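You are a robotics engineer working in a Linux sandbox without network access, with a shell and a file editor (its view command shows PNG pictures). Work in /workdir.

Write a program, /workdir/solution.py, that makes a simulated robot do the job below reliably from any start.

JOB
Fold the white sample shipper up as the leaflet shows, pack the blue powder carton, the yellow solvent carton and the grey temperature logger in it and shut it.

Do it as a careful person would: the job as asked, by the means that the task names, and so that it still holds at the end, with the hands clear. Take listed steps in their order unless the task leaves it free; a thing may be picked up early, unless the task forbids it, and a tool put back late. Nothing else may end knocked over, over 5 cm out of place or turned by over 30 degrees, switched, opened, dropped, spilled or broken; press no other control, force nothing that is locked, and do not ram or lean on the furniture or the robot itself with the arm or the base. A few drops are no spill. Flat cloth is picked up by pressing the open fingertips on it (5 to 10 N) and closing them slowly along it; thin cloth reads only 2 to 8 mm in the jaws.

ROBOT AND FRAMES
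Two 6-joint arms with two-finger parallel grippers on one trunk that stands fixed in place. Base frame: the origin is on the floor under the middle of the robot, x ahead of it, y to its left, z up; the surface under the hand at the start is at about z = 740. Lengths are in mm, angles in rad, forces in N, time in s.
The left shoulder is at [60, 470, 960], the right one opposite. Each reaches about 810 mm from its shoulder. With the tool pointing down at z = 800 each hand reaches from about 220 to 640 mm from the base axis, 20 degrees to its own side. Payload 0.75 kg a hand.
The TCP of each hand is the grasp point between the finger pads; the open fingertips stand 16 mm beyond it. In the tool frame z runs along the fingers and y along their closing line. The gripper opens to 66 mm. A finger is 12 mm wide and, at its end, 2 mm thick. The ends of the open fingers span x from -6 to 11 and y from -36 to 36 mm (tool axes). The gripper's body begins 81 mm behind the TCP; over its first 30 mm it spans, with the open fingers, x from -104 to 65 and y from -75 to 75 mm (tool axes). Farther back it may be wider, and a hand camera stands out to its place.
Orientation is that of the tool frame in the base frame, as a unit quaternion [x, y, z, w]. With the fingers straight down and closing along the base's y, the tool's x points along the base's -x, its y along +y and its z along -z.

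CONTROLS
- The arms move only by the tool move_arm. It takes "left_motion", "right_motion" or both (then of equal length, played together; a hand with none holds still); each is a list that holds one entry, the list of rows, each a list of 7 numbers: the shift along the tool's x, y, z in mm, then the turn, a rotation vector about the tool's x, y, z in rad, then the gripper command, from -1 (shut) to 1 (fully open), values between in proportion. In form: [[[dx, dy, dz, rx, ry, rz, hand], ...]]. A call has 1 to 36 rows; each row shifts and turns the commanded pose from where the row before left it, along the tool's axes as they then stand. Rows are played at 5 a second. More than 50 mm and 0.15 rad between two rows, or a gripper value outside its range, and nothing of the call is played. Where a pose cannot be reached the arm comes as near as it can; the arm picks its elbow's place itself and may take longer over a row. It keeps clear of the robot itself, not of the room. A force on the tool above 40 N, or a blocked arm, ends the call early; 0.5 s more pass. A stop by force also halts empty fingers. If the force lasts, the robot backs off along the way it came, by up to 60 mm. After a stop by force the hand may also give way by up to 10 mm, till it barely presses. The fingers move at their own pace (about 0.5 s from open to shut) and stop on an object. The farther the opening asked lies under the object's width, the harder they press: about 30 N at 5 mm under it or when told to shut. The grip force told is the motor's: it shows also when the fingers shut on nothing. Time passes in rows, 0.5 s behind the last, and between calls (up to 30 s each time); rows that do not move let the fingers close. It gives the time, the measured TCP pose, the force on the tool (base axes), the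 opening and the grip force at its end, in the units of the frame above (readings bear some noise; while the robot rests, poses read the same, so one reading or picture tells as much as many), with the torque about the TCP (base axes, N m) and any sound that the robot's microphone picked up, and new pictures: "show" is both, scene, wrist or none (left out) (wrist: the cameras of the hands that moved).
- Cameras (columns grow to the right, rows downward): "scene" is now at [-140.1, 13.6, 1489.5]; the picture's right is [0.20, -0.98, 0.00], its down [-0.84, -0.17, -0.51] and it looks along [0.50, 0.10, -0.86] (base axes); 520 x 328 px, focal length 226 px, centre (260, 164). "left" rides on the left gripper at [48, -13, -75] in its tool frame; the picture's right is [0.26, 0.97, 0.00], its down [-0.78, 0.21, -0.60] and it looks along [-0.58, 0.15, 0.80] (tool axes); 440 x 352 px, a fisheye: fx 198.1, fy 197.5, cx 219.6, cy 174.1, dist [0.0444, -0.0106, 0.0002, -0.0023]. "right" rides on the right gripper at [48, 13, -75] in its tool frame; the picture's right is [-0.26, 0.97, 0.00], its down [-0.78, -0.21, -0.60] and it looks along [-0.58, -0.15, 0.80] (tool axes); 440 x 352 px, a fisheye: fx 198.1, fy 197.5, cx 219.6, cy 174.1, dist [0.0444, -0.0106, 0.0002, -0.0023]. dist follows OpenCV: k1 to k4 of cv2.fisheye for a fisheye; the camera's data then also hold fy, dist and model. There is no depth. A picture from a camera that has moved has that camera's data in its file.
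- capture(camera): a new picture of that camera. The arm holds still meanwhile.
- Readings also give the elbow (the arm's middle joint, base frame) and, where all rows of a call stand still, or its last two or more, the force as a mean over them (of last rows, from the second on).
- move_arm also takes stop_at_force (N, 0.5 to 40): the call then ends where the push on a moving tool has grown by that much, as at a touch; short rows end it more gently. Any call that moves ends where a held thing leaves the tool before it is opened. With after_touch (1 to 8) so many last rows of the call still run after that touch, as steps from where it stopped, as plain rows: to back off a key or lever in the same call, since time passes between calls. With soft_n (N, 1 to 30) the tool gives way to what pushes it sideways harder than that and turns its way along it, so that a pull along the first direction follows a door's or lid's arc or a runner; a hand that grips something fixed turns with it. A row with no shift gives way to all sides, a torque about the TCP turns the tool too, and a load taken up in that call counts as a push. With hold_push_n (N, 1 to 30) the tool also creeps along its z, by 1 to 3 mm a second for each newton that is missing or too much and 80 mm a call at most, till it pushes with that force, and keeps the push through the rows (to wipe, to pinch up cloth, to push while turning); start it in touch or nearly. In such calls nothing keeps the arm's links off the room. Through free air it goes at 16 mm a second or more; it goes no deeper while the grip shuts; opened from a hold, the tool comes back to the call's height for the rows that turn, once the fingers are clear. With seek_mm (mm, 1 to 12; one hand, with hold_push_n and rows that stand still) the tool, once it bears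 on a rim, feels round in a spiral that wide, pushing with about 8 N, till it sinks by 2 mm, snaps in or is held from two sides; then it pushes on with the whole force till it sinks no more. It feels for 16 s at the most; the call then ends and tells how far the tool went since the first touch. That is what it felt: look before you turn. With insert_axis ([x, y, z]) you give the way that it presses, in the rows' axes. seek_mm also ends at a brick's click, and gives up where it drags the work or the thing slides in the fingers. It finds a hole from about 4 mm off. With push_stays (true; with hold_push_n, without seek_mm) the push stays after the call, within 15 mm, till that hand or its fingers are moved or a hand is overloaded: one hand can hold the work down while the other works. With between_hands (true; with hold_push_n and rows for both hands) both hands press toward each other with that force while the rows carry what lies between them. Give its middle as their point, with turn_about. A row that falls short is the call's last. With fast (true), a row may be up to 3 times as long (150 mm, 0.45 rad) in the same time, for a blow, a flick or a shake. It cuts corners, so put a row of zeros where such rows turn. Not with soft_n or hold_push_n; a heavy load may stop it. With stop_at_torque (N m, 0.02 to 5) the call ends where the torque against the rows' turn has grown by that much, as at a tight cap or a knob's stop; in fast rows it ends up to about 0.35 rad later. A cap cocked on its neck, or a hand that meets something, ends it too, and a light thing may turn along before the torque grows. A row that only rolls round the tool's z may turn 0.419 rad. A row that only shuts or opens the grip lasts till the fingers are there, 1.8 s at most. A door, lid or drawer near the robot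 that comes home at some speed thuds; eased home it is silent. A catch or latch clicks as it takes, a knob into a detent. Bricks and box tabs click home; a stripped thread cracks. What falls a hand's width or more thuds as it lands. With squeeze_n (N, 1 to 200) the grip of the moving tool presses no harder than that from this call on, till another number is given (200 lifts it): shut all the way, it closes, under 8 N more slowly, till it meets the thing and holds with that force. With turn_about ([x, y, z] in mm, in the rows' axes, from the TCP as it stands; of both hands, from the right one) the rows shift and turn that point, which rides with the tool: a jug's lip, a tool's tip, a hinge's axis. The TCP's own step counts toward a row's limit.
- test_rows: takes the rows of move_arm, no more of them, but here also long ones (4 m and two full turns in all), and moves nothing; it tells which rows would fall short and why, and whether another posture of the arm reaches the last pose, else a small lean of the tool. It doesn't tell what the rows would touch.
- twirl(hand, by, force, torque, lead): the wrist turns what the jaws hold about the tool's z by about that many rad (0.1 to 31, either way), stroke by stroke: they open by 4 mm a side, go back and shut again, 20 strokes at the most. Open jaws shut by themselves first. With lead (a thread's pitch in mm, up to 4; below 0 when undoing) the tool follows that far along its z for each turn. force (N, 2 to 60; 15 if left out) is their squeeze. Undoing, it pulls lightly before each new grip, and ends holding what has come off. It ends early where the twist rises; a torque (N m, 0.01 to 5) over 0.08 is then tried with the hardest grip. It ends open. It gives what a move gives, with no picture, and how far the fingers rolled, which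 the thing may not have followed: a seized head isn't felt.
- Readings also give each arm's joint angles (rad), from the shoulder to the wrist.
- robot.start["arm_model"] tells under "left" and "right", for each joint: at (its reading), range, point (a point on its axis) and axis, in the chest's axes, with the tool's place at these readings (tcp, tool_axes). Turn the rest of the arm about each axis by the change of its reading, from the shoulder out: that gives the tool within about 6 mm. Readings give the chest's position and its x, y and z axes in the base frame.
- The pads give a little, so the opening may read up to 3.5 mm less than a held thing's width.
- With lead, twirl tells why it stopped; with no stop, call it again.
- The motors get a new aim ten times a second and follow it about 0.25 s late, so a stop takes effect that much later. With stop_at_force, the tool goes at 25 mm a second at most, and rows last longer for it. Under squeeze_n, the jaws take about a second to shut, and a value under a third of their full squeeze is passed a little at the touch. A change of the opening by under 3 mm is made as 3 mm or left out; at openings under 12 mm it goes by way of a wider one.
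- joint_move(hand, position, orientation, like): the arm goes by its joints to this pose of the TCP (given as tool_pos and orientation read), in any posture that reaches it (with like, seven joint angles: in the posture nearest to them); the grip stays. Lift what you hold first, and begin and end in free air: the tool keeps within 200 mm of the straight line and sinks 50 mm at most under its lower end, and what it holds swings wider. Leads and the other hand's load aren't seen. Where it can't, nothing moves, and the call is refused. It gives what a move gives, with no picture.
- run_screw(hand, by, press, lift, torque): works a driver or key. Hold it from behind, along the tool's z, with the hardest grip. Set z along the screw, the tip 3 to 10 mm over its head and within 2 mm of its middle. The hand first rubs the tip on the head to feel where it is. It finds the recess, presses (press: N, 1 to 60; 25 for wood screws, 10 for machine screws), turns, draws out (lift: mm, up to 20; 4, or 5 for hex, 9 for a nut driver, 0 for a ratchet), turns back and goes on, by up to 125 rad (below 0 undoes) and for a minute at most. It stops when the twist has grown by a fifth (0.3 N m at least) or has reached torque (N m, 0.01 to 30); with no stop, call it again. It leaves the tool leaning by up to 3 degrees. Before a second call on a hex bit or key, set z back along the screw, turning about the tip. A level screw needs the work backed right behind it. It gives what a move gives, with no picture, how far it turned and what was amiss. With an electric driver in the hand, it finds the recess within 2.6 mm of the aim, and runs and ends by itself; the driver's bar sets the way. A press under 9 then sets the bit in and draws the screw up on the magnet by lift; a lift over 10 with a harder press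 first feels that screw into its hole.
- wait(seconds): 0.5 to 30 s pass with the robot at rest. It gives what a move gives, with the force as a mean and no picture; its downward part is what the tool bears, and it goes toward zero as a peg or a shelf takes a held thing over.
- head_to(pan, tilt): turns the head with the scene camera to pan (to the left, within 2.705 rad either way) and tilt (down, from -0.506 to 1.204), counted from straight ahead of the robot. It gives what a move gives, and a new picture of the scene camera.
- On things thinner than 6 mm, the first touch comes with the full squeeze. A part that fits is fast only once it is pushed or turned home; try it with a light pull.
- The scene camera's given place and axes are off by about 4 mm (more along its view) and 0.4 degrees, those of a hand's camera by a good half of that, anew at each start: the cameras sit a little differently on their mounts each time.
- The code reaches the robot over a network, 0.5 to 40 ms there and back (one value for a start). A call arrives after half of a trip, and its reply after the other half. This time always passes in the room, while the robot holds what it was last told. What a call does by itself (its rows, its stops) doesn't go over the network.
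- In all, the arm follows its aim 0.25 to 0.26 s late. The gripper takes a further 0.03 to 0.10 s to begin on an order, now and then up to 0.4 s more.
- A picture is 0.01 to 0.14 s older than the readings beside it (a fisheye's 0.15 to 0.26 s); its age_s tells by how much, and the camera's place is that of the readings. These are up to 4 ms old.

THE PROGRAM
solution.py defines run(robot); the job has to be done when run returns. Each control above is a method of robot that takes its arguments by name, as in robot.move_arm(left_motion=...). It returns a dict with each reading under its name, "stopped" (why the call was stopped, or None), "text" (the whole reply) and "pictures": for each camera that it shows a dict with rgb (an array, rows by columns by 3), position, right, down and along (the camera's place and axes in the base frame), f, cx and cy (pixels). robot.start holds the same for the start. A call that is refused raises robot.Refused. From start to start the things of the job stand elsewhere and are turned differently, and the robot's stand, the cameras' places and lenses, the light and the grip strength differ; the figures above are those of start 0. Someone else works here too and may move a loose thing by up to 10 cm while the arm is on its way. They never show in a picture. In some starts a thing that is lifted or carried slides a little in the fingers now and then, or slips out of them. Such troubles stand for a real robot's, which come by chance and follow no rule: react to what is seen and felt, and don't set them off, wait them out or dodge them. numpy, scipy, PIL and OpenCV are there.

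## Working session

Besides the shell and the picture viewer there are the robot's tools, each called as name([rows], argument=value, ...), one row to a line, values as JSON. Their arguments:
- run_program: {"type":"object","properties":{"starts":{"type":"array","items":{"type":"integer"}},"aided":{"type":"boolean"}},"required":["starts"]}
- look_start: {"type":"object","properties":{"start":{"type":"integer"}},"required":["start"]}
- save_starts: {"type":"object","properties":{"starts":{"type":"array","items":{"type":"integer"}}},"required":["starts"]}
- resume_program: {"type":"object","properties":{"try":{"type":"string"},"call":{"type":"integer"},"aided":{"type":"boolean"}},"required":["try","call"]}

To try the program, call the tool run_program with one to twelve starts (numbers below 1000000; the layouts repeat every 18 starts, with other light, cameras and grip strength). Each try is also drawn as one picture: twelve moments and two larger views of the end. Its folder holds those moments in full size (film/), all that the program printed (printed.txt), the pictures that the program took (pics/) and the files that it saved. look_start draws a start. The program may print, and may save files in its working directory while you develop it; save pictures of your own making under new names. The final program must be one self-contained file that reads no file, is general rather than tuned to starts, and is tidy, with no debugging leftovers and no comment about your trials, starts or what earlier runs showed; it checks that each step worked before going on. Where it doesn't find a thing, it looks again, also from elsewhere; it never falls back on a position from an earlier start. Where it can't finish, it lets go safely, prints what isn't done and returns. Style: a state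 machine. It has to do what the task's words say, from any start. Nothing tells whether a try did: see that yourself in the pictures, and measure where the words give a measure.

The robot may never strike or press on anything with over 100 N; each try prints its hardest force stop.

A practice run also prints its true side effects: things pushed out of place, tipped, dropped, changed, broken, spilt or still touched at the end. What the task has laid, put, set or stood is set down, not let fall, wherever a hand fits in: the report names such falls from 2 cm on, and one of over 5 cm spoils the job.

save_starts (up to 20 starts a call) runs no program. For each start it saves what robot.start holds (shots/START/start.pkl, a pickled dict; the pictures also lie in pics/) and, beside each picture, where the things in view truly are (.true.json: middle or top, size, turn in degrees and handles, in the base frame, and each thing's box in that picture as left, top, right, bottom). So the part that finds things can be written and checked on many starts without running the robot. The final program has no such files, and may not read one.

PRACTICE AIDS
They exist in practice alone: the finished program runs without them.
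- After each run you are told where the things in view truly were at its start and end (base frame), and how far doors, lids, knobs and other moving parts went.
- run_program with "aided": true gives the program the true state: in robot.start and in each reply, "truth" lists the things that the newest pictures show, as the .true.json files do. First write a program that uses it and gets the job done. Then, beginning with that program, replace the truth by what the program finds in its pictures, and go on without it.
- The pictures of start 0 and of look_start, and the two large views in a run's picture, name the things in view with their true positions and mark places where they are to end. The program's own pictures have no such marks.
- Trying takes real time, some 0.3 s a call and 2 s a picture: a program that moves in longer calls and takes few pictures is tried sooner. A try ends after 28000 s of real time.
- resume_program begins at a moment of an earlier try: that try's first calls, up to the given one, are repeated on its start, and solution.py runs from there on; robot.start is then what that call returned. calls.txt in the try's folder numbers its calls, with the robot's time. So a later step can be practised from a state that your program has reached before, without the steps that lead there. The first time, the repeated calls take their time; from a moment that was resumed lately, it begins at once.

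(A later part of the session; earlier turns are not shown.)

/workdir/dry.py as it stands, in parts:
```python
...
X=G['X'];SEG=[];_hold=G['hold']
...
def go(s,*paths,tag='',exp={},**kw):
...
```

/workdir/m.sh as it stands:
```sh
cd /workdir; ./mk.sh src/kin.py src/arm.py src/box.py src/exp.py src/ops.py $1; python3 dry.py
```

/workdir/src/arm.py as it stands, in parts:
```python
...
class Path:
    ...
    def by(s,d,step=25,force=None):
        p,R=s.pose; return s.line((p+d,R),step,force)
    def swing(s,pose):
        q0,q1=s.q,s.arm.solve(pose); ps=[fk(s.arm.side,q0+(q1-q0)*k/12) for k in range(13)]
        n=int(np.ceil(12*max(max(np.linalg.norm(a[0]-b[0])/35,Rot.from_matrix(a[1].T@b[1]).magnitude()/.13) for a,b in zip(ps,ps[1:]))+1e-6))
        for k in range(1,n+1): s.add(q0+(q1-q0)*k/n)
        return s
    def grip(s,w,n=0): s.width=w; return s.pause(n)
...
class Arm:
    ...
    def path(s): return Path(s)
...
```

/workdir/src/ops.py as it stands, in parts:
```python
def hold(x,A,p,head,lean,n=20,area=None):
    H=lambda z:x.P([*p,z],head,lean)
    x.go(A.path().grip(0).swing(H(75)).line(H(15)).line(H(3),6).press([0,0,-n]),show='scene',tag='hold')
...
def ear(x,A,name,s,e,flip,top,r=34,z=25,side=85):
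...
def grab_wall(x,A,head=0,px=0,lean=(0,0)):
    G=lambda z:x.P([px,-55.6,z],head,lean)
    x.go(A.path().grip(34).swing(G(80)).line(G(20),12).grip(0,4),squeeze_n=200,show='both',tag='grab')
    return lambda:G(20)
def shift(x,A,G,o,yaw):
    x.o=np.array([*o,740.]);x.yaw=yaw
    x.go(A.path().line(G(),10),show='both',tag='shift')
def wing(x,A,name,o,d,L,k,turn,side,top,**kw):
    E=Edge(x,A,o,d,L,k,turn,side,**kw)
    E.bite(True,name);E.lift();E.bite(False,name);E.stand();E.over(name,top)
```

```bash
cd /workdir && cat src/exp.py src/ops.py e13.py
```

```text
import pickle,sys,time
np.set_printoptions(precision=1, suppress=True, linewidth=200)
rad=np.radians
CAL={'left':rad([-0.76,0.25,-0.29,1.33,1.15,1.29]),'right':rad([-0.48,0.01,-0.54,-0.03,2.16,0.66])}
def tool(az,tilt,roll): return rz(rad(az))@ry(np.pi-rad(tilt))@rz(rad(roll))
SHORT={'left side':'LS','right side':'RS','left front ear':'LFE','right front ear':'RFE','left back ear':'LBE','right back ear':'RBE','front wall':'FW','wall top':'WT','inner wall':'IW','back wall':'BW','lid':'LID','lid flap':'FL','left lid wing':'LW','right lid wing':'RW'}
class X(Rig):
    def __init__(s,robot,state=None):
        Rig.__init__(s,robot); s.ang={}; s.log=[]; s.t0=time.time()
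        if state:
            st=pickle.load(open('/workdir/runs/'+state,'rb')); s.calls=st['calls']; s.ang=st['ang']; s.o=st['o']; s.yaw=st['yaw']; s.z=st['z']
            for h in SIGN: s.arms[h].__dict__.update(st['arms'][h])
        s.truth(); s.L,s.R=s.arms['left'],s.arms['right']
        if not state:
            for h in SIGN:
                s.arms[h].offset=CAL[h]; s.sync(h,(np.array([350,-250*SIGN[h],950.]),ry(np.pi)))
    def save(s): pickle.dump(dict(calls=s.calls,ang=s.ang,o=s.o,yaw=s.yaw,z=s.z,arms={h:a.__dict__ for h,a in s.arms.items()},last={k:v for k,v in s.last.items() if k!='pictures'}),open(f's{s.calls}.pkl','wb'))
    def truth(s):
        for t in s.last.get('truth',[]):
            n=t['name'][21:]
            if t['name']=='white sample shipper': s.o=np.array([*t['centre'][:2],740.]);s.yaw=t['yaw'];s.z=(t['centre'][2],t['tilt'])
            elif n in SHORT: s.ang[SHORT[n]]=round(t['now'])
    def W(s,p): return s.o+rz(rad(s.yaw))@np.array(p,float)
    def V(s,p): return rz(rad(s.yaw))@np.array(p,float)
    def at(s,p,az,tilt,roll,tip=TIP):
        R=tool(az+s.yaw,tilt,roll); return s.W(p)-R@np.array(tip,float),R
    def go(s,*paths,tag='',exp={},**kw):
        r=s.play(*paths,**kw)
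        if kw.get('show'): s.truth()
        msg=''
        for p in paths:
            h=p.arm.side;B=rz(rad(s.yaw)).T; a,b=s.pose(h),p.pose
            msg+=f" {h[0]} err{B@(a[0]+a[1]@TIP-b[0]-b[1]@TIP)} F{(B@s.last[h+'_contact_force']).round()} w{s.last[h+'_width']}"
        snd=[l[:200] for l in r['text'].split('\n') if not l.startswith(('time_s','left_','right_','chest','head pan','truth')) and 'joints allow' not in l]
        print(s.calls,tag,msg,*snd,s.state() if kw.get('show') else ''); s.save()
    def state(s): return f"| {s.o[:2]} {s.yaw} {'' if s.z[0]<743 and not s.z[1] else s.z} "+' '.join(f'{k}={v}' for k,v in s.ang.items() if v)
    def look(s,tag='',cam='scene'):
        s.call('capture',camera=cam);s.truth();print(s.calls,tag,s.state()); s.save()
    def wait(s,t): s.call('wait',seconds=t)
def grasp(head,lean=(0,0)): return Rot.from_rotvec(rad([-lean[1],lean[0],0])).as_matrix()@rz(rad(head))@np.diag([1.,-1,-1])
def _P(s,p,head,lean=(0,0),y=0,x=5):
    R=rz(rad(s.yaw))@grasp(head,lean); return s.W(p)-R@np.array([x,y,16.]),R
X.P=_P
def _item(s,name):
    return [t for t in s.last['truth'] if t['name'].startswith(name)][0]
X.item=_item
def carry(x,arm,t,to,head):
    c=np.array(t['centre']);h0=t['yaw']+180*round((head-t['yaw'])/180)
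    def G(p,z,h): R=grasp(h); return np.array([*p[:2],740+z])-R@TIP,R
    x.go(arm.path().grip(66).swing(G(c,80,h0)).line(G(c,5,h0),15).pause(1).grip(0,4).line(G(c,70,h0)).swing(G(to,70,head)).line(G(to,5,head),15).pause(1).grip(66,3).line(G(to,80,head)))
def hold(x,A,p,head,lean,n=20,area=None):
    H=lambda z:x.P([*p,z],head,lean)
    x.go(A.path().grip(0).swing(H(75)).line(H(15)).line(H(3),6).press([0,0,-n]),show='scene',tag='hold')
def leave(x,A,p,head,lean=(0,0),up=60):
    x.go(A.path().press([0,0,0],2).by([0,0,up]).swing(x.P(p,head,lean)),tag='leave')
class Edge:
    def __init__(s,x,A,o,d,L,k,turn,side,lean=8,sq=4):
        s.x,s.A,s.L,s.k,s.turn,s.sq=x,A,L,k,turn,sq
        s.o=np.array([*o,0.]);s.d=np.array([*d,0.]);s.up=np.array([0,0,1.]);t=np.cross(s.up,s.d)
        s.head=np.degrees(np.arctan2(d[1],d[0]))+90*turn;s.lean=(s.d*lean+t*side)[:2]
    def at(s,u,z,w=46): return s.x.P(s.o+s.d*u+s.up*z,s.head,s.lean,y=w/2*s.turn)
    def F(s,a,r,z=0,w=46): return s.at(r*np.cos(rad(a)),z+r*np.sin(rad(a)),w)
    def f(s,a,n,m): return s.x.V(-n*(s.d*np.cos(rad(a))+s.up*np.sin(rad(a)))+m*(-s.d*np.sin(rad(a))+s.up*np.cos(rad(a))))
    def T(s,a,r): return s.k*min(1,a/8)/r*1000
    def strut(s,a): return s.x.V(-2*s.sq*s.d+s.up*s.T(a,s.L)*max(0,1-a/40))
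    def tip(s):
        p,R=s.x.pose(s.A.side);v=rz(rad(s.x.yaw)).T@(p+R@[5,s.turn*s.x.last[s.A.side+'_width']/2,16]-s.x.o)-s.o
        return np.array([v@s.d,v[2]])
    def bite(s,first,tag):
        x,A,L=s.x,s.A,s.L;p=A.path().grip(46)
        if first: p.swing(s.at(L+6,70))
        x.go(p.line(s.at(L+6,12)).line(s.at(L+6,0),4).press([0,0,-2],2),squeeze_n=200)
        s.o[2]+=s.tip()[1];print('table',s.o[2])
        p=A.path().grip(0).line(s.at(L+1,0),2,force=s.f(0,2*s.sq,-2.5)).pause(2)
        x.go(p,show='both',squeeze_n=s.sq,tag=tag+' bite');print('tip',s.tip())
    def lift(s,top=45,hold=8):
        x,A,L=s.x,s.A,s.L;p=A.path().ease([0,0,1],3)
        for a in np.array([1,3,7,13,21,30,38,45])*top/45: p.line(s.F(a,L),force=s.strut(a))
        x.go(p.pause(hold),show='both',tag='lift');print('tip',s.tip(),np.hypot(*s.tip()))
        x.go(A.path().grip(66).press([0,0,0],2).line(s.F(top,L,0,46)).line(s.at(L+4,L*np.sin(rad(top))*.6)),squeeze_n=200,show='both')
    def stand(s,gap=6):
        x,A,L=s.x,s.A,s.L;w=x.last[A.side+'_width']-1 if x.last[A.side+'_width']<60 else 44;u=min(s.tip()[0],L+2)
        a0=np.degrees(gap/L);p=A.path().grip(w).line(s.at(u,0,w),force=s.f(0,4,-1)).ease([0,0,1],2)
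        for a in (a0+2,a0+6,22,30,38,46,54,62,70,78): p.line(s.F(a,u-1,-gap,w),force=s.f(a,4*max(0,1-a/50),s.T(a,L)))
        x.go(p,show='both',tag='stand',squeeze_n=200)
    def over(s,name,top,hold=8,w=20):
        x,A,L=s.x,s.A,s.L;r=L-10
        G=lambda a:s.F(a,r,1.5-1.5*np.cos(rad(a)),w)
        p=A.path().grip(w).line(s.F(84,r,0,w),6)
        for a in np.linspace(90,top,int((top-84)/7)): p.line(G(a),force=s.f(a,0,s.T(a,r)))
        x.go(p,show='both',exp={name:top},squeeze_n=200,tag='over')
        x.wait(hold);x.look()
        p=A.path()
        for a in np.linspace(top,.6*top-20,6): p.line(G(a),force=s.f(a,0,s.T(a,r)*max(0,a-.6*top)/(.4*top)))
        x.go(p.by([0,0,40]),show='both',exp={name:.6*top})
def crease(x,A,name,o,d,L,k,turn,side,top,**kw):
    E=Edge(x,A,o,d,L,k,turn,side,**kw)
    E.bite(True,name);E.lift();E.bite(False,name);E.stand();E.over(name,top)
def ear(x,A,name,s,e,flip,top,r=34,z=25,side=85):
    S=name[0]+'S'
    def G(b,a=side,up=0):
        o,Q=frames({S:a,name:b})[name];zt=np.array([-s,0,0.]);xt=np.array([0,e*flip,0.])
        R=rz(rad(x.yaw))@Q@np.array([xt,np.cross(zt,xt),zt]).T
        return x.W(o+Q@[s*(86.5+z+up),e*(55.7+r),CARD/2])-R@TIP,R
    x.go(A.path().grip(30).swing(G(0,up=45)).line(G(0),12).grip(0,4),show='both',tag=name,squeeze_n=200)
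    p=A.path()
    for b in np.linspace(0,top,25)[1:]: p.line(G(b))
    x.go(p,show='both',exp={name:top,S:side})
    x.wait(8);x.look()
    p=A.path()
    for b in np.linspace(top,.6*top-5,12): p.line(G(b))
    x.go(p.grip(20,3).line(G(b,up=45)),show='both',exp={name:.6*top})
def roll(x,A,turn,px=10,steps=True):
    E=Edge(x,A,(px,-59),(0,-1),90.9,.12,turn,0,lean=8,sq=4)
    E.bite(True,'FW');E.lift(32,10)
    def G(y,z,w,lean=0): return x.P([px,y,z],E.head,(0,-lean),y=-(w/2)*turn)
    F=lambda a,r,lean,w=0:G(-59-r*np.cos(rad(a))-4,1+r*np.sin(rad(a)),w,lean)
    x.go(A.path().grip(0).line(G(-170,20,0,15)).line(G(-160,2,0,15),10).line(G(-148,2,0,15),5),show='both',tag='under')
    p=A.path()
    for a in (3,7,12,18,25,32,40,48,56,64,72,80,88):
        k=np.clip((a-40)/48,0,1);w=0 if a<60 else (a-50)*1.2
        p.grip(w).line(F(a,86-7*min(1,a/40),15*(1-k),w),force=E.f(a,1.5*(1-k),1.5))
        if steps and a in(25,56): x.go(p,show='both',tag=a,exp={'FW':a+5});p=A.path()
    x.go(p,show='both',tag='up',exp={'FW':90})
    p=A.path().grip(66)
    for a in (0,15,30,45,60,75,90):
        n=np.array([-np.cos(rad(a)),np.sin(rad(a))]);y,z=np.array([-58,44.4])+35*np.array([np.sin(rad(a)),np.cos(rad(a))])+1.5*n+[-2*(1-a/90),0]
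        p.line(G(y,z,66),force=x.V([0,*(-3*n)]))
        if steps and a==45: x.go(p,show='both',tag=a,exp={'WT':a});p=A.path()
    x.go(p,show='both',tag='over',exp={'WT':90})
    seat(x,A,turn,px)
def seat(x,A,turn,px):
    def G(y,z,w,lean=0): return x.P([px,y,z],-90+90*turn,(0,-lean),y=-(w/2)*turn)
    p=A.path()
    for a in (10,20,30,40,50):
        n=np.array([np.sin(rad(a)),np.cos(rad(a))]);y,z=np.array([-52.5,44.4])+36*np.array([np.cos(rad(a)),-np.sin(rad(a))])+1.5*n
        w=min(66,y-np.interp(a,[0,30,50],[-88,-90,-74]));p.grip(w).line(G(y,z,w),force=x.V([0,*(-5*n)]))
    x.go(p,show='both',tag=a,exp={'IW':a})
    x.go(A.path().grip(38).line(G(-28,10,38),3,force=x.V([0,-2,-4])).pause(2),show='both',tag='down',exp={'IW':60})
    x.go(A.path().grip(30).line(G(-32,10,30),force=[0,0,0]).grip(0).line(G(-50.7,10,9.7),2).pause(4),show='both',tag='click',exp={'IW':90});print(x.last[A.side+'_finger_force'])
    x.go(A.path().ease([0,0,-1],2).pause(2),show='both',tag='light',squeeze_n=8);print(x.last[A.side+'_finger_force'])
    for n in (8,16,24):
        x.go(A.path().line(G(-50.7,10-n/4,9.7),1,force=[0,0,-n]).pause(3),show='both',tag=n)
    x.go(A.path().grip(30,3).press([0,0,0],2).by([0,0,60]),show='both',squeeze_n=200)
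def grab_wall(x,A,head=0,px=0,lean=(0,0)):
    G=lambda z:x.P([px,-55.6,z],head,lean)
    x.go(A.path().grip(34).swing(G(80)).line(G(20),12).grip(0,4),squeeze_n=200,show='both',tag='grab')
    return lambda:G(20)
def shift(x,A,G,o,yaw):
    x.o=np.array([*o,740.]);x.yaw=yaw
    x.go(A.path().line(G(),10),show='both',tag='shift')
def wing(x,A,name,o,d,L,k,turn,side,top,**kw):
    E=Edge(x,A,o,d,L,k,turn,side,**kw)
    E.bite(True,name);E.lift();E.bite(False,name);E.stand();E.over(name,top)
def run(robot):
    x=X(robot,'034_start2/s77.pkl');L,R=x.L,x.R;x.ang.update(LFE=90)
    x.go(L.path().swing(x.P((0,230,100),90,(0,10))))
    G=grab_wall(x,R,180,0,(0,0));shift(x,R,G,(400,50),0)
    ear(x,L,'LBE',-1,1,1,152,r=30,side=89)
    ear(x,L,'RBE',1,1,-1,152,r=30,side=89)
    x.go(L.path().swing(x.P((0,230,100),90,(0,10))))
    shift(x,R,G,(400,-80),0)
    x.go(R.path().grip(34,2).by([0,0,60]))
    hold(x,R,(20,135),-90,(0,-25),25,area=(-40,50,115,190))
    wing(x,L,'LW',(-81.9,168),(-1,0),35.6,.1,1,-5,168)
    hold(x,R,(-20,135),-90,(0,-25),25,area=(-40,40,115,190))
    wing(x,L,'RW',(81.9,168),(1,0),35.6,.1,-1,10,168)
    hold(x,R,(0,150),-90,(0,-25),25,area=(-40,40,140,190))
    wing(x,L,'FL',(0,210.2),(0,1),34.7,.15,1,0,172)
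```

```bash
cd /workdir && cat dry.py clear.py fast.py vis.py mont.py mk.sh
```

```text
"""dry run of solution.py against a fake robot: prints reach errors and hand-hand clearances"""
import sys,numpy as np,pickle,json,os
from clear import *
src=open('/workdir/solution.py').read();G={};exec(src,G);Rot=G['Rot'];os.chdir('/workdir/tmp')
class Fake:
    def __init__(s,state):
        s.start=pickle.load(open('/workdir/shots/2/start.pkl','rb'));s.start['truth']=json.load(open('/workdir/shots/2/pics/000_scene.true.json'))['things']
        s.pose={}
        if state: s.start['truth']=[]
    def __getattr__(s,n): return lambda **k:dict(stopped=None,text='',truth=s.start['truth'] if n=='head_to' else [])
X=G['X'];SEG=[];_hold=G['hold']
def hold(x,A,p,head,lean,n=20,area=None,**k):
    _hold(x,A,p,head,lean,n,**k);SEG.append(dict(h=A.side,poses=[],S=[],area=area,o=x.o.copy(),yaw=x.yaw,x=x))
G['hold']=hold
def go(s,*paths,tag='',exp={},**kw):
    s.ang.update(exp);S=solids(G['PANELS'],G['frames'],s.ang,s.o,G['rz'](np.radians(s.yaw)));S={k:v for k,v in S.items() if v[:,2].max()>746}
    n=max(len(p.steps) for p in paths);best=(999,);low=999;q5=9;q3=9;back=999;dq=0
    for p in paths:p.pause(n-len(p.steps))
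    for k in range(n):
        for p in paths:
            q,w,f,_=p.steps[k];dq=max(dq,abs(q-p.arm.q).max());p.arm.q,p.arm.width,p.arm.force=q,w,f
        H={h:hand(G['fk'](h,a.q),a.width) for h,a in s.arms.items()}
        best=min(best,gap(H['left'],H['right']))
        if SEG:
            for p in paths:
                if p.arm.side!=SEG[-1]['h'] and tag!='leave': SEG[-1]['poses'].append((G['fk'](p.arm.side,p.arm.q),p.arm.width));SEG[-1]['S']+=list(S.values()) if k==0 else []
        for p in paths:
            h=H[p.arm.side];low=min(low,min(v[:,2].min()-740 for kk,v in h.items() if kk[0]!='f'));q5=min(q5,p.arm.q[4]);q3=min(q3,p.arm.q[2]);back=min(back,min(v[:,0].min() for v in h.values()))
    s.calls+=1;print(s.calls,tag,[p.arm.side[0] for p in paths],n,'hands',best,'low %.0f xmin %.0f q3 %.2f q5 %.2f dq %.2f'%(low,back,q3,q5,dq),'q6',[round(p.arm.q[5],1) for p in paths],[(h[0],*gap(H[h],S)) for h in H if gap(H[h],S)[0]<15])
def sync(s,h,pose):
    a=s.arms[h];a.cmd=pose;a.q=a.solve(pose);s.calls+=1
X.pose=lambda s,h:G['fk'](h,s.arms[h].q);X.go=go;X.sync=sync;X.save=lambda s:None;X.look=lambda s,*a,**k:s.call('capture')
np.set_printoptions(legacy='1.25')
G['run'](Fake("X(robot,'" in src))

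from fast import *
for g in SEG:
    if not g['area'] or not g['poses']: continue
    W=thin(cloud(g['poses']));Sx=thin(np.vstack([body(v,6)[1] for v in g['S']]));Sx=Sx[Sx[:,2]>747];x=g['x'];x.o,x.yaw=g['o'],g['yaw'];pl,pts=handmodel(0)
    def score(v,show=False):
        p,R=x.P([v[0],v[1],3],v[2],v[3:]);q=G['ik'](g['h'],p,R)
        if q is None: return -999
        w=p-R[:,2]*199.7-[60,-470*G['SIGN'][g['h']],960];Q=pts@R.T+p
        t=dict(hand=sd(pl,(W-p)@R),box=2*sd(pl,(Sx-p)@R) if len(Sx) else 99,reach=598-np.linalg.norm(w),q5=(q[4]-.1)*200,q6=(3.05-abs(q[5]))*150,low=sd(pl[2:],(np.array([[a,b,743] for a in np.arange(-150,151,20)+p[0] for b in np.arange(-150,151,20)+p[1]])-p)@R),plate=Q[:,0].min()-185)
        if show: print({k:round(u) for k,u in t.items()})
        return min(t.values())-.25*np.hypot(*v[3:])
    a=g['area'];res=search(score,[a[0],a[2],-180,-40,-40],[a[1],a[3],180,40,40],600)
    print('holder',g['h'],*res[:3]);score(res[0][1],True)
import numpy as np,itertools
from scipy.spatial import ConvexHull
def cub(x,y,z): return np.array(list(itertools.product(x,y,z)),float)
def parts(w):
    P={}
    for s in (1,-1):
        a=w/2; P['f%+d'%s]=np.vstack([cub((0,10),(s*a,s*(a+2)),(16,)),cub((-26,28),(s*a,s*(a+28)),(-55,)),cub((-22,20),(s*(a+4),s*(a+26)),(-80,))])
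    P['rail']=cub((-18,15),(-75,75),(-103,-80));P['motor']=cub((-35,22),(-28,28),(-215,-95));P['d405']=cub((-104,-35),(-22,22),(-142,-97));P['eye']=cub((15,64),(-24,24),(-96,-70))
    return P
def dist(A,B):
    # signed distance of convex sets (lower bound from face normals of the Minkowski difference)
    D=(A[:,None]-B[None]).reshape(-1,3); return ConvexHull(D,qhull_options='QJ').equations[:,3].max()
def hand(pose,w): return {k:v@pose[1].T+pose[0] for k,v in parts(w).items()}
def gap(H1,H2):
    best=(999,'','')
    for k,a in H1.items():
        for l,b in H2.items():
            if max((a.min(0)-b.max(0)).max(),(b.min(0)-a.max(0)).max())>min(best[0],60): continue
            best=min(best,(round(dist(a,b),1),k,l))
    return best
def solids(PANELS,frames,ang,o,Rb):
    F=frames(ang);S={}
    for n,(_,_,_,poly) in PANELS.items():
        p,R=F[n]; v=np.array([(x,y,z) for x,y in poly for z in (0,2.9)]); S[n]=(v@R.T+p)@Rb.T+o
    return S
"""fast approximate clearances and a search for the holding hand's pose"""
import numpy as np,itertools
from scipy.spatial import ConvexHull
from clear import parts
def body(V,step=12):
    H=ConvexHull(V);E=np.unique(H.equations.round(4),axis=0);pts=[V]
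    for i,j in itertools.combinations(range(len(V)),2):
        on=(abs(E[:,:3]@V[i]+E[:,3])<.05)&(abs(E[:,:3]@V[j]+E[:,3])<.05)
        if on.sum()>=2:
            n=int(np.linalg.norm(V[i]-V[j])/step)+1;pts.append(V[i]+(V[j]-V[i])*np.arange(1,n)[:,None]/n)
    return E,np.vstack(pts)
_c={}
def handmodel(w):
    w=int(round(w/4)*4)
    if w not in _c:
        B=[body(v) for v in parts(w).values()];_c[w]=([b[0] for b in B],np.vstack([b[1] for b in B]))
    return _c[w]
def sd(planes,P): return min((P@E[:,:3].T+E[:,3]).max(1).min() for E in planes)
def cloud(poses): return np.vstack([handmodel(w)[1]@R.T+p for (p,R),w in poses])
def thin(P,g=4): return P[np.unique((P/g).round(),axis=0,return_index=True)[1]]
def search(score,lo,hi,n=1500,seed=0):
    rng=np.random.default_rng(seed);lo,hi=np.array(lo,float),np.array(hi,float)
    C=sorted(((score(v),tuple(v)) for v in lo+(hi-lo)*rng.random((n,len(lo)))),reverse=True)[:4];out=[]
    for s,v in C:
        v=np.array(v)
        for k in range(250):
            u=np.clip(v+(hi-lo)*rng.normal(size=len(lo))*.06*(1-k/270),lo,hi);t=score(u)
            if t>s:s,v=t,u
        out.append((round(s,1),v.round()))
    return sorted(out,key=lambda t:-t[0])
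import cv2,json,numpy as np
def load(path):
    c=json.load(open(path+'.json')); c={k:(np.array(v,float) if isinstance(v,list) else v) for k,v in c.items()}
    c['rgb']=cv2.imread(path+'.png')[:,:,::-1].copy(); return c
def project(c,P):
    d=np.asarray(P,float)-c['position']; x=d@c['right'];y=d@c['down'];z=d@c['along']
    if c.get('model')=='fisheye':
        r=np.hypot(x,y)+1e-9; th=np.arctan2(r,z);k=c['dist'];t2=th*th
        td=th*(1+t2*(k[0]+t2*(k[1]+t2*(k[2]+t2*k[3]))))
        return np.stack([c['cx']+c['f']*td*x/r,c['cy']+c['fy']*td*y/r],-1)
    return np.stack([c['cx']+c['f']*x/z,c['cy']+c['f']*y/z],-1)
def plane(c,o,u,v,w,h,s):
    a,b=np.meshgrid((np.arange(int(w*s))+.5)/s-w/2,(np.arange(int(h*s))+.5)/s-h/2)
    uv=project(c,np.array(o)+a[...,None]*np.array(u)+b[...,None]*np.array(v)).astype(np.float32)
    return cv2.remap(c['rgb'],uv[...,0],uv[...,1],cv2.INTER_CUBIC)
def rays(c,uv):
    uv=np.asarray(uv,float); a=(uv[...,0]-c['cx'])/c['f']; b=(uv[...,1]-c['cy'])/c.get('fy',c['f'])
    if c.get('model')=='fisheye':
        td=np.hypot(a,b)+1e-9; th=td.copy();k=c['dist']
        for _ in range(8):
            t2=th*th; th=td/(1+t2*(k[0]+t2*(k[1]+t2*(k[2]+t2*k[3]))))
        a,b,z=a/td*np.sin(th),b/td*np.sin(th),np.cos(th)
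    else: z=np.ones_like(a)
    d=a[...,None]*c['right']+b[...,None]*c['down']+z[...,None]*c['along']
    return d/np.linalg.norm(d,axis=-1,keepdims=True)
import sys,cv2,numpy as np
d=sys.argv[1];k=float(sys.argv[2]);n=int(sys.argv[3]);ims=[]
for f in sys.argv[4:]:
    im=cv2.imread(f'runs/{d}/pics/{f}.png')
    if 'scene' in f: im=cv2.resize(im[80:230,165:352],(440,352),interpolation=cv2.INTER_CUBIC)
    else: im=im[::-1,::-1]
    im=cv2.resize((255*(im/255.)**.8).astype(np.uint8),None,fx=k,fy=k,interpolation=cv2.INTER_CUBIC);cv2.putText(im,f,(3,14),0,.5,(0,255,255),1);ims.append(im)
while len(ims)%n: ims.append(ims[0]*0)
cv2.imwrite('tmp/a.png',np.vstack([np.hstack(ims[i:i+n]) for i in range(0,len(ims),n)]))
#!/bin/bash
cat "$@" > /workdir/solution.py
```

```bash
cd /workdir && cat flatfit.py calfit.py; ls start0/pics runs runs/034_start2 runs/034_start2/pics | head -120; cat start0/pics/000_scene.json
```

```text
import sys;sys.path.insert(0,'src')
from kin import *
from vis import *
from scipy.ndimage import map_coordinates
HALF=[(0,-149.9),(31,-149.9),(32,-152.9),(63,-152.9),(64,-149.9),(81.4,-149.9),(84.5,-102),(88.3,-102),(90,-102),(90,-111),(118.5,-111),(128.1,-91.7),(128.1,-55.6),(130,-55.6),(130,55.7),(128.1,55.7),(128.1,85.4),(118.2,105.6),(90,105.6),(87,102.2),(83,102.2),(83,108.2),(91.4,110.7),(98.1,116.1),(106.6,126.7),(117.5,146.5),(117.5,189.7),(83,203.2),(83,210.1),(77.7,210.1),(65.9,244.9),(0,244.9)]
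def outline(half): return np.array(half+[(-x,y) for x,y in half[-2:0:-1]],float)
def samples(poly,step=5):
    P=[];N=[];I=[]
    for i,(a,b) in enumerate(zip(poly,np.roll(poly,-1,0))):
        L=np.linalg.norm(b-a)
        if L<7: continue
        n=max(1,int((L-4)/step)); t=(2+(np.arange(n)+.5)/n*(L-4))/L
        d=(b-a)/L
        P+=list(a+t[:,None]*(b-a));N+=[(d[1],-d[0])]*n;I+=[i]*n
    return np.array(P),np.array(N),np.array(I)
def campose(c): return np.array(c['position'],float),Rot.from_matrix(np.stack([c['right'],c['down'],c['along']],1)).as_matrix()
def setpose(c,p,R):
    c=dict(c);c['position']=p;c['right'],c['down'],c['along']=R.T;return c
def measure(c,P,N,rng):
    img=c['rgb'].astype(np.float32)
    uv=project(c,P); T=np.cross([0,0,1.],N); t=project(c,P+T*.5)-uv; t/=np.linalg.norm(t,axis=1)[:,None]
    n=np.stack([t[:,1],-t[:,0]],1); n*=np.sign(((project(c,P+N*.5)-uv)*n).sum(1))[:,None]
    s=np.arange(-rng-3,rng+3.01,.5); g=uv[:,None]+s[None,:,None]*n[:,None]
    pr=cv2.remap(img,g[...,0].astype(np.float32),g[...,1].astype(np.float32),cv2.INTER_LINEAR)
    r=pr[...,0]; teal=(pr[...,1]+pr[...,2])/2-r; 
    gr=r[:,4:-8]-r[:,8:-4]
    ok=(teal[:,12:]>0.18*pr[:,12:,1])&(pr[:,12:,1]>45)&(r[:,:-12]>120)&(teal[:,:-12]<.2*r[:,:-12])
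    sc=gr*ok; k=sc.argmax(1); ii=np.arange(len(k)); good=(sc[ii,k]>25)&(k>0)&(k<sc.shape[1]-1)
    k=np.clip(k,1,sc.shape[1]-2); a,b,cc=gr[ii,k-1],gr[ii,k],gr[ii,k+1]
    off=s[6:-6][k]+.5*np.clip(.5*(a-cc)/(a-2*b+cc-1e-6),-1,1)
    return uv+off[:,None]*n,n,good
def fitcam(c,o,yaw,half=HALF):
    P2,N2,I=samples(outline(half)); Rb=rz(yaw)
    N=np.c_[N2,0*N2[:,0]]@Rb.T
    p,R=campose(c)
    for rng in (25,16,10,5,3,2,2):
        c=setpose(c,p,R)
        P=np.c_[P2,0*P2[:,0]]@Rb.T+[o[0],o[1],740]
        P[:,2]+=np.where(((p-P)*N).sum(1)>0,0,2.9)
        m,n,good=measure(c,P,N,rng)
        if good.sum()<20: return None
        for it in range(4):
            f=lambda x:((project(setpose(c,p+x[:3],Rot.from_rotvec(x[3:]/200).as_matrix()@R),P[good])-m[good])*n[good]).sum(1)
            r=f(np.zeros(6));J=np.stack([(f(e*.01)-r)/.01 for e in np.eye(6)],1)
            w=1/(1+(r/(rng*.25))**2)
            x=-np.linalg.solve(J.T@(J*w[:,None])+np.eye(6)*1e-3,J.T@(r*w))
            p=p+x[:3];R=Rot.from_rotvec(x[3:]/200).as_matrix()@R
    c=setpose(c,p,R)
    return c,np.sqrt(np.average(r*r,weights=w)),good.sum(),np.linalg.inv(J.T@(J*w[:,None]))
if __name__=='__main__':
    import pickle
    np.set_printoptions(precision=1,suppress=True,linewidth=200)
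    st,LOG=pickle.load(open('runs/003_start2/log.pkl','rb'))
    o=np.array([431,125,742.7]);yaw=np.radians(-23);Rb=rz(yaw)
    acc=0;wt=0
    for h,_,_,r in LOG:
        if h not in r.get('pictures',{}): continue
        c=r['pictures'][h]; res=fitcam(c,o,yaw)
        if res is None: print(h,'fail');continue
        c2,rms,n,C=res; p0,R0=campose(c);p1,R1=campose(c2); D=R1@R0.T
        tcp=np.array(r[h+'_tool_pos']); true=p1+D@(tcp-p0)
        print(h[0],tcp,'dTCP',true-tcp,'drot',np.degrees(Rot.from_matrix(D).as_rotvec()),round(rms,2),n,np.sqrt(np.diag(C))[:3]*.3)
        if rms<.6:
            im=plane(c2,o+Rb@[0,47,0],-Rb[:,1],-Rb[:,0],420,280,4).astype(float)
            w=cv2.erode((im.max(2)>95).astype(np.uint8),np.ones((15,15)))*1.0
            a,b=np.meshgrid(np.arange(1680)/4-210,np.arange(1120)/4-140)
            d=np.linalg.norm(o+Rb@[0,47,0]-a[...,None]*Rb[:,1]-b[...,None]*Rb[:,0]-p1,axis=2)
            w*=((p1[2]-742)/d**3*1e4)**3
            acc=acc+im*w[...,None];wt=wt+w
    im=(acc/(wt[...,None]+1e-12)).astype(np.uint8); cv2.imwrite('tmp/mosaic.png',im[:,:,::-1])
    for x,y in outline(HALF): cv2.circle(im,(int((210-(y-47))*4),int((140-x)*4)),2,(255,0,0),-1)
    cv2.imwrite('tmp/a.png',im[:,:,::-1])
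from flatfit import *
import pickle
from scipy.optimize import least_squares
np.set_printoptions(precision=2,suppress=True,linewidth=200)
st,LOG=pickle.load(open(sys.argv[1]+'/log.pkl','rb'))
t=st['truth'][0];o=np.array(t['centre']);yaw=np.radians(t['yaw'])
D={'left':[],'right':[]};prev={h:joints(st,h) for h in D}
for h,_,_,r in LOG:
    q=joints(r,h);d=np.sign(q-prev[h]);prev[h]=q
    if h not in r.get('pictures',{}): continue
    c=r['pictures'][h]; c2=fitcam(c,o,yaw)[0]; c2,rms,n,C=fitcam(c2,o,yaw)
    P=np.array(r[h+'_tool_pos']);p0,R0=campose(c);p1,R1=campose(c2);dR=R1@R0.T
    D[h].append((q,d,p1+dR@(P-p0)-P,Rot.from_matrix(dR).as_rotvec(),rms))
def grav(h,q):
    p,R,a,oo=chain(h,q); pts=[(1,(oo[1]+oo[2])/2,.8),(2,(oo[2]+oo[3])/2,.7),(5,oo[3]+R[:,2]*80,.8)]
    return np.array([sum(m*np.cross(c-oo[j],[0,0,-9.81])@a[j] for k,c,m in pts if k>=j) for j in range(6)])/1000
for h in D:
  print(h,np.array([x[4] for x in D[h]]))
  for mode in ('off','off+cam','off+cam+play','off+cam+play+sag'):
    A=[];b=[]
    for q,d,dp,dr,_ in D[h]:
        J=jac(h,q);J[3:]*=100;p,R=fk(h,q);cols=[J*np.pi/180]
        if 'cam' in mode: cols.append(np.block([[R*2,0*R],[0*R,R*.3*1.745]]))
        if 'play' in mode: cols.append(J*d*np.pi/180)
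        if 'sag' in mode: cols.append(J*grav(h,q)*np.pi/180*.3)
        A.append(np.hstack(cols));b.append(np.r_[dp,dr*100])
    A=np.vstack(A);b=np.concatenate(b);x=np.linalg.solve(A.T@A+np.eye(A.shape[1])*.5,A.T@b);r=(A@x-b).reshape(-1,6)
    print(mode,'rms',np.sqrt((r**2).mean(0))/[1,1,1,1.745,1.745,1.745]);print(x.reshape(-1,6))
runs:
002_start0
003_start2
004_start2
005_start2
006_start2
007_start2
008_start2
009_start2
010_start13
010_start2
011_start13
012_start2
013_start2
014_start2
015_start2
016_start2
017_start2
018_start2
019_start2
020_start2
021_start2
022_start2
023_start2
024_start2
025_start2
026_start2
027_start2
028_start2
029_start2
030_start2
031_start2
032_start2
033_start2
034_start2

runs/034_start2:
calls.txt
film
film.png
pics
printed.txt
s68.pkl
s69.pkl
s70.pkl
s71.pkl
s72.pkl
s73.pkl
s74.pkl
s75.pkl
s77.pkl
solution.py

runs/034_start2/pics:
097_right.json
097_right.png
097_scene.json
097_scene.png
098_right.json
098_right.png
098_scene.json
098_scene.png
099_right.json
099_right.png
099_scene.json
099_scene.png
100_left.json
100_left.png
100_scene.json
100_scene.png
101_right.json
101_right.png
101_scene.json
101_scene.png
102_right.json
102_right.png
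102_scene.json
102_scene.png
103_right.json
103_right.png
103_scene.json
103_scene.png
104_right.json
104_right.png
104_scene.json
104_scene.png
105_right.json
105_right.png
105_scene.json
105_scene.png
107_scene.json
107_scene.png

start0/pics:
000_left.json
000_left.png
000_right.json
000_right.png
000_scene.json
000_scene.png
{"position": [-140.1, 13.6, 1489.5], "right": [0.1995, -0.9799, 0.0], "down": [-0.8414, -0.1713, -0.5125], "along": [0.5022, 0.1022, -0.8587], "f": 226.2, "cx": 260.0, "cy": 164.0, "age_s": 0.044}
```

View /workdir/start0/pics/000_scene.png

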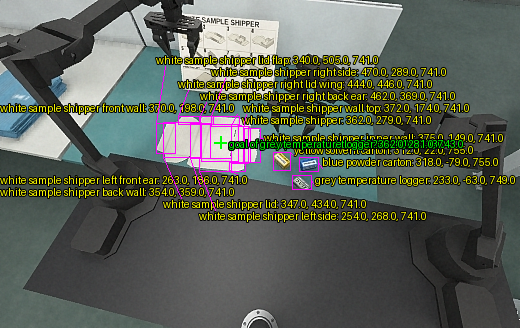

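```bash
cd /workdir && sed -i "s/ear(x,L,'LBE',-1,1,1,152/ear(x,L,'LBE',-1,1,-1,152/; s/G=grab_wall(x,R,180,0,(0,0))/G=grab_wall(x,R,180,0,(0,-15))/" e13.py && time ./m.sh e13.py 2>&1 | cut -c1-220
```

```text
78  ['l'] 3 hands (72.4, 'd405', 'rail') low 165 xmin 411 q3 1.21 q5 1.19 dq 0.06 q6 [-1.5] []
79 grab ['r'] 34 hands (999,) low 93 xmin 286 q3 1.23 q5 0.65 dq 0.12 q6 [1.1] [('r', -8.4, 'f+1', 'WT')]
80 shift ['r'] 7 hands (999,) low 93 xmin 318 q3 1.18 q5 0.68 dq 0.07 q6 [0.8] [('r', -8.4, 'f+1', 'WT')]
81 LBE ['l'] 36 hands (42.3, 'rail', 'rail') low 112 xmin 235 q3 1.27 q5 0.78 dq 0.14 q6 [2.5] [('l', -2.1, 'f+1', 'LBE'), ('r', -8.4, 'f+1', 'WT')]
82  ['l'] 48 hands (-13.5, 'd405', 'rail') low 112 xmin 237 q3 1.53 q5 0.79 dq 0.06 q6 [-0.1] [('l', -1.5, 'f+1', 'LBE'), ('r', -8.4, 'f+1', 'WT')]
85  ['l'] 17 hands (-13.5, 'd405', 'rail') low 112 xmin 254 q3 1.53 q5 0.89 dq 0.10 q6 [1.0] [('r', -8.4, 'f+1', 'WT')]
86 RBE ['l'] 20 hands (14.2, 'rail', 'rail') low 112 xmin 290 q3 1.09 q5 1.02 dq 0.10 q6 [2.2] [('l', -2.1, 'f-1', 'RBE'), ('r', -8.4, 'f+1', 'WT')]
Traceback (most recent call last):
  File "/workdir/dry.py", line 34, in <module>
    G['run'](Fake("X(robot,'" in src))
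    ~~~~~~~~^^^^^^^^^^^^^^^^^^^^^^^^^^
  File "<string>", line 305, in run
  File "<string>", line 252, in ear
  File "<string>", line 51, in line
  File "<string>", line 79, in solve
Unreachable: left [461.5 129.3 782.9] [0.7 0.8 1.2 0.  1.1 3.1]
real	0m0.390s
user	0m0.559s
sys	0m0.027s
```

```bash
cd /workdir && python3 mont.py 034_start2 1.5 2 107_scene 105_right
```

```text
(no output)
```

View /workdir/tmp/a.png

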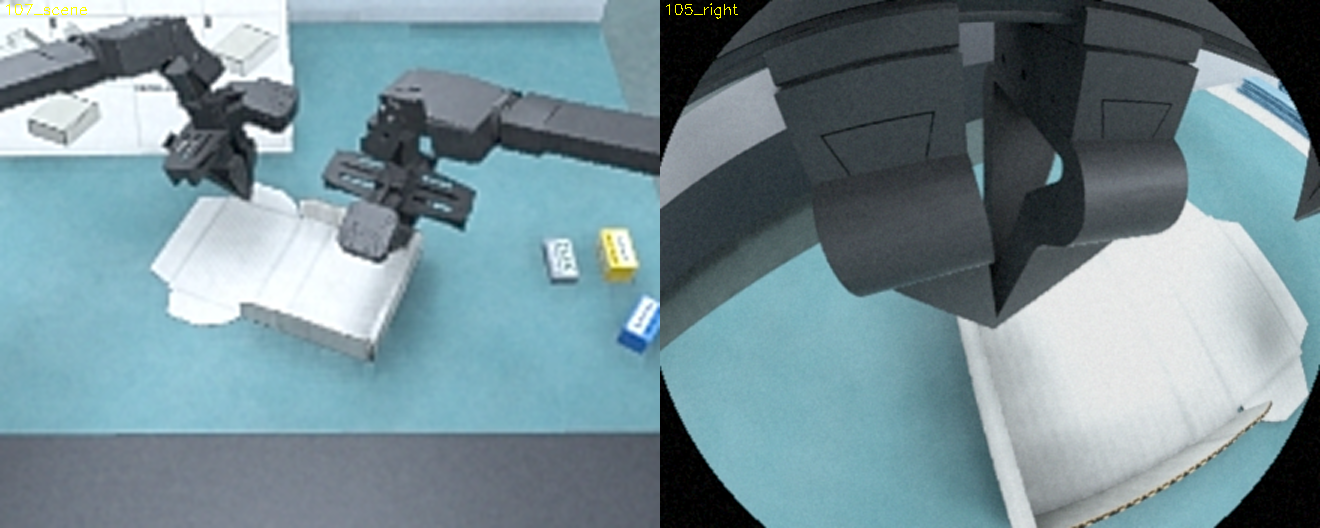

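```bash
cd /workdir && cat > e13.py <<'E'
def run(robot):
    x=X(robot,'034_start2/s77.pkl');L,R=x.L,x.R;x.ang.update(LFE=90)
    x.go(L.path().swing(x.P((0,230,100),90,(0,10))))
    G=grab_wall(x,R,180,0,(0,-30));shift(x,R,G,(400,50),0)
    ear(x,L,'LBE',-1,1,-1,152,r=30,side=89)
    x.go(L.path().swing(x.P((0,130,100),180,(0,10))))
    ear(x,L,'RBE',1,1,1,152,r=30,side=89)
    x.go(L.path().swing(x.P((0,230,100),90,(0,10))))
    shift(x,R,G,(400,-80),0)
    x.go(R.path().grip(34,2).by([0,0,60]))
    hold(x,R,(20,135),-90,(0,-25),25,area=(-40,50,115,190))
    wing(x,L,'LW',(-81.9,168),(-1,0),35.6,.1,1,-5,168)
    hold(x,R,(-20,135),-90,(0,-25),25,area=(-40,40,115,190))
    wing(x,L,'RW',(81.9,168),(1,0),35.6,.1,-1,10,168)
    hold(x,R,(0,150),-90,(0,-25),25,area=(-40,40,140,190))
    wing(x,L,'FL',(0,210.2),(0,1),34.7,.15,1,0,172)
E
time ./m.sh e13.py 2>&1 | cut -c1-220
```

```text
78  ['l'] 3 hands (72.4, 'd405', 'rail') low 165 xmin 411 q3 1.21 q5 1.19 dq 0.06 q6 [-1.5] []
79 grab ['r'] 35 hands (999,) low 66 xmin 285 q3 1.24 q5 0.29 dq 0.10 q6 [0.6] [('r', -6.9, 'f+1', 'FW')]
80 shift ['r'] 7 hands (999,) low 66 xmin 309 q3 1.42 q5 0.33 dq 0.07 q6 [0.3] [('r', -6.9, 'f+1', 'FW')]
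81 LBE ['l'] 36 hands (999,) low 112 xmin 235 q3 1.27 q5 0.78 dq 0.14 q6 [2.5] [('l', -2.1, 'f+1', 'LBE'), ('r', -6.9, 'f+1', 'FW')]
82  ['l'] 48 hands (-14.7, 'd405', 'rail') low 112 xmin 237 q3 1.53 q5 0.79 dq 0.06 q6 [-0.1] [('l', -1.5, 'f+1', 'LBE'), ('r', -6.9, 'f+1', 'FW')]
85  ['l'] 17 hands (-15.2, 'd405', 'rail') low 112 xmin 254 q3 1.53 q5 0.89 dq 0.10 q6 [1.0] [('r', -6.9, 'f+1', 'FW')]
86  ['l'] 3 hands (64.3, 'rail', 'rail') low 166 xmin 303 q3 1.64 q5 0.91 dq 0.15 q6 [0.5] [('r', -6.9, 'f+1', 'FW')]
87 RBE ['l'] 21 hands (44.1, 'd405', 'rail') low 112 xmin 346 q3 1.04 q5 0.94 dq 0.11 q6 [-0.9] [('l', -2.1, 'f+1', 'RBE'), ('r', -6.9, 'f+1', 'FW')]
88  ['l'] 48 hands (22.1, 'eye', 'rail') low 112 xmin 396 q3 0.89 q5 1.15 dq 0.06 q6 [1.8] [('l', -1.5, 'f+1', 'RBE'), ('r', -6.9, 'f+1', 'FW')]
91  ['l'] 17 hands (21.2, 'eye', 'rail') low 112 xmin 396 q3 0.89 q5 1.17 dq 0.11 q6 [0.7] [('r', -6.9, 'f+1', 'FW')]
92  ['l'] 13 hands (51.6, 'rail', 'rail') low 161 xmin 325 q3 1.14 q5 0.86 dq 0.15 q6 [-1.3] [('r', -6.9, 'f+1', 'FW')]
93 shift ['r'] 14 hands (999,) low 66 xmin 341 q3 1.46 q5 0.58 dq 0.04 q6 [-0.1] [('r', -6.9, 'f+1', 'FW')]
94  ['r'] 5 hands (999,) low 66 xmin 341 q3 1.83 q5 0.58 dq 0.06 q6 [0.1] []
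95 hold ['r'] 22 hands (999,) low 56 xmin 345 q3 0.89 q5 0.71 dq 0.07 q6 [-0.9] []
96  ['l'] 33 hands (14.0, 'rail', 'd405') low 85 xmin 208 q3 1.81 q5 0.59 dq 0.16 q6 [2.7] []
table -1.3830131288862049
97 LW bite ['l'] 5 hands (29.7, 'eye', 'rail') low 84 xmin 210 q3 1.82 q5 0.59 dq 0.00 q6 [2.7] []
tip [46.5 -1.4]
98 lift ['l'] 19 hands (17.9, 'eye', 'rail') low 84 xmin 213 q3 1.79 q5 0.59 dq 0.01 q6 [2.7] []
tip [35.  23.8] 42.34147306111396
99  ['l'] 4 hands (17.9, 'eye', 'rail') low 99 xmin 210 q3 1.79 q5 0.63 dq 0.04 q6 [2.7] []
100  ['l'] 7 hands (34.3, 'eye', 'rail') low 84 xmin 208 q3 1.83 q5 0.59 dq 0.01 q6 [2.7] []
table -2.7660262577721824
101 LW bite ['l'] 5 hands (29.9, 'eye', 'rail') low 83 xmin 210 q3 1.82 q5 0.59 dq 0.00 q6 [2.7] []
tip [46.5 -1.4]
102 stand ['l'] 13 hands (5.7, 'rail', 'd405') low 83 xmin 211 q3 1.75 q5 0.59 dq 0.01 q6 [2.6] []
103 over ['l'] 14 hands (-4.7, 'rail', 'd405') low 89 xmin 234 q3 1.69 q5 0.66 dq 0.01 q6 [2.6] [('l', -3.1, 'f+1', 'LW')]
106  ['l'] 8 hands (-4.6, 'rail', 'd405') low 89 xmin 233 q3 1.69 q5 0.66 dq 0.05 q6 [2.6] []
107 hold ['r'] 11 hands (-16.6, 'rail', 'd405') low 56 xmin 305 q3 0.98 q5 0.75 dq 0.07 q6 [-0.9] []
108  ['l'] 15 hands (-30.6, 'rail', 'd405') low 82 xmin 265 q3 0.74 q5 0.86 dq 0.14 q6 [2.1] []
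table -1.3777434905008477
109 RW bite ['l'] 5 hands (30.0, 'eye', 'rail') low 81 xmin 434 q3 0.80 q5 1.26 dq 0.02 q6 [2.1] []
tip [46.5 -1.4]
110 lift ['l'] 19 hands (20.8, 'eye', 'rail') low 81 xmin 423 q3 0.83 q5 1.25 dq 0.02 q6 [2.1] []
tip [35.  23.8] 42.34458643610108
111  ['l'] 4 hands (20.8, 'eye', 'rail') low 96 xmin 423 q3 0.80 q5 1.25 dq 0.12 q6 [2.1] []
112  ['l'] 6 hands (34.7, 'eye', 'rail') low 81 xmin 439 q3 0.78 q5 1.28 dq 0.02 q6 [2.1] []
table -2.7554869810019227
113 RW bite ['l'] 5 hands (30.2, 'eye', 'rail') low 80 xmin 434 q3 0.80 q5 1.25 dq 0.02 q6 [2.1] []
tip [46.5 -1.4]
114 stand ['l'] 13 hands (6.5, 'rail', 'd405') low 80 xmin 406 q3 0.81 q5 1.20 dq 0.03 q6 [2.1] []
115 over ['l'] 14 hands (-1.3, 'rail', 'd405') low 86 xmin 386 q3 0.99 q5 1.09 dq 0.02 q6 [2.1] [('l', -3.5, 'f-1', 'RW')]
118  ['l'] 8 hands (0.5, 'rail', 'd405') low 86 xmin 386 q3 0.95 q5 1.09 dq 0.05 q6 [2.2] []
119 hold ['r'] 12 hands (-7.1, 'rail', 'd405') low 56 xmin 312 q3 0.90 q5 0.82 dq 0.08 q6 [-0.8] []
120  ['l'] 21 hands (-30.4, 'eye', 'd405') low 85 xmin 341 q3 1.01 q5 0.74 dq 0.12 q6 [0.6] []
table -1.3847723545527515
121 FL bite ['l'] 5 hands (4.3, 'rail', 'd405') low 84 xmin 341 q3 1.64 q5 0.74 dq 0.01 q6 [0.6] []
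tip [45.6 -1.4]
122 lift ['l'] 19 hands (-22.6, 'rail', 'd405') low 84 xmin 341 q3 1.60 q5 0.75 dq 0.01 q6 [0.6] []
tip [34.4 23.2] 41.456770592234825
123  ['l'] 4 hands (-22.6, 'rail', 'd405') low 98 xmin 341 q3 1.60 q5 0.77 dq 0.05 q6 [0.6] []
124  ['l'] 7 hands (-4.4, 'rail', 'd405') low 84 xmin 341 q3 1.66 q5 0.74 dq 0.01 q6 [0.6] []
table -2.7695447091052756
125 FL bite ['l'] 5 hands (5.6, 'rail', 'd405') low 82 xmin 341 q3 1.64 q5 0.74 dq 0.01 q6 [0.6] []
tip [45.6 -1.4]
126 stand ['l'] 13 hands (-32.0, 'rail', 'd405') low 82 xmin 341 q3 1.54 q5 0.74 dq 0.02 q6 [0.7] []
127 over ['l'] 14 hands (-32.6, 'motor', 'd405') low 87 xmin 341 q3 1.47 q5 0.82 dq 0.01 q6 [0.7] [('l', -2.7, 'f+1', 'FL')]
130  ['l'] 8 hands (-32.6, 'motor', 'd405') low 87 xmin 341 q3 1.47 q5 0.83 dq 0.05 q6 [0.7] []
holder right (23.0, array([ 43., 123.,  95.,  -2., -25.])) (21.6, array([ 37., 130.,  97.,   3., -29.])) (21.3, array([ 34., 133.,  97.,   6., -31.]))
{'hand': 29, 'box': 30, 'reach': 36, 'q5': 144, 'q6': 140, 'low': 43, 'plate': 178}
holder right (10.1, array([ -3., 116., 136.,  -6., -40.])) (7.8, array([ 25., 115., 131., -14., -38.])) (7.4, array([-22., 119., 136.,  -2., -35.]))
{'hand': 21, 'box': 18, 'reach': 110, 'q5': 61, 'q6': 356, 'low': 22, 'plate': 142}
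holder right (9.3, array([-38., 140.,  -2., -10., -37.])) (7.6, array([-32., 140.,  95., -14., -37.])) (5.0, array([-32., 140.,  84., -28., -31.]))
{'hand': 19, 'box': 19, 'reach': 116, 'q5': 31, 'q6': 22, 'low': 19, 'plate': 43}
real	0m18.207s
user	0m24.304s
sys	0m1.698s
```

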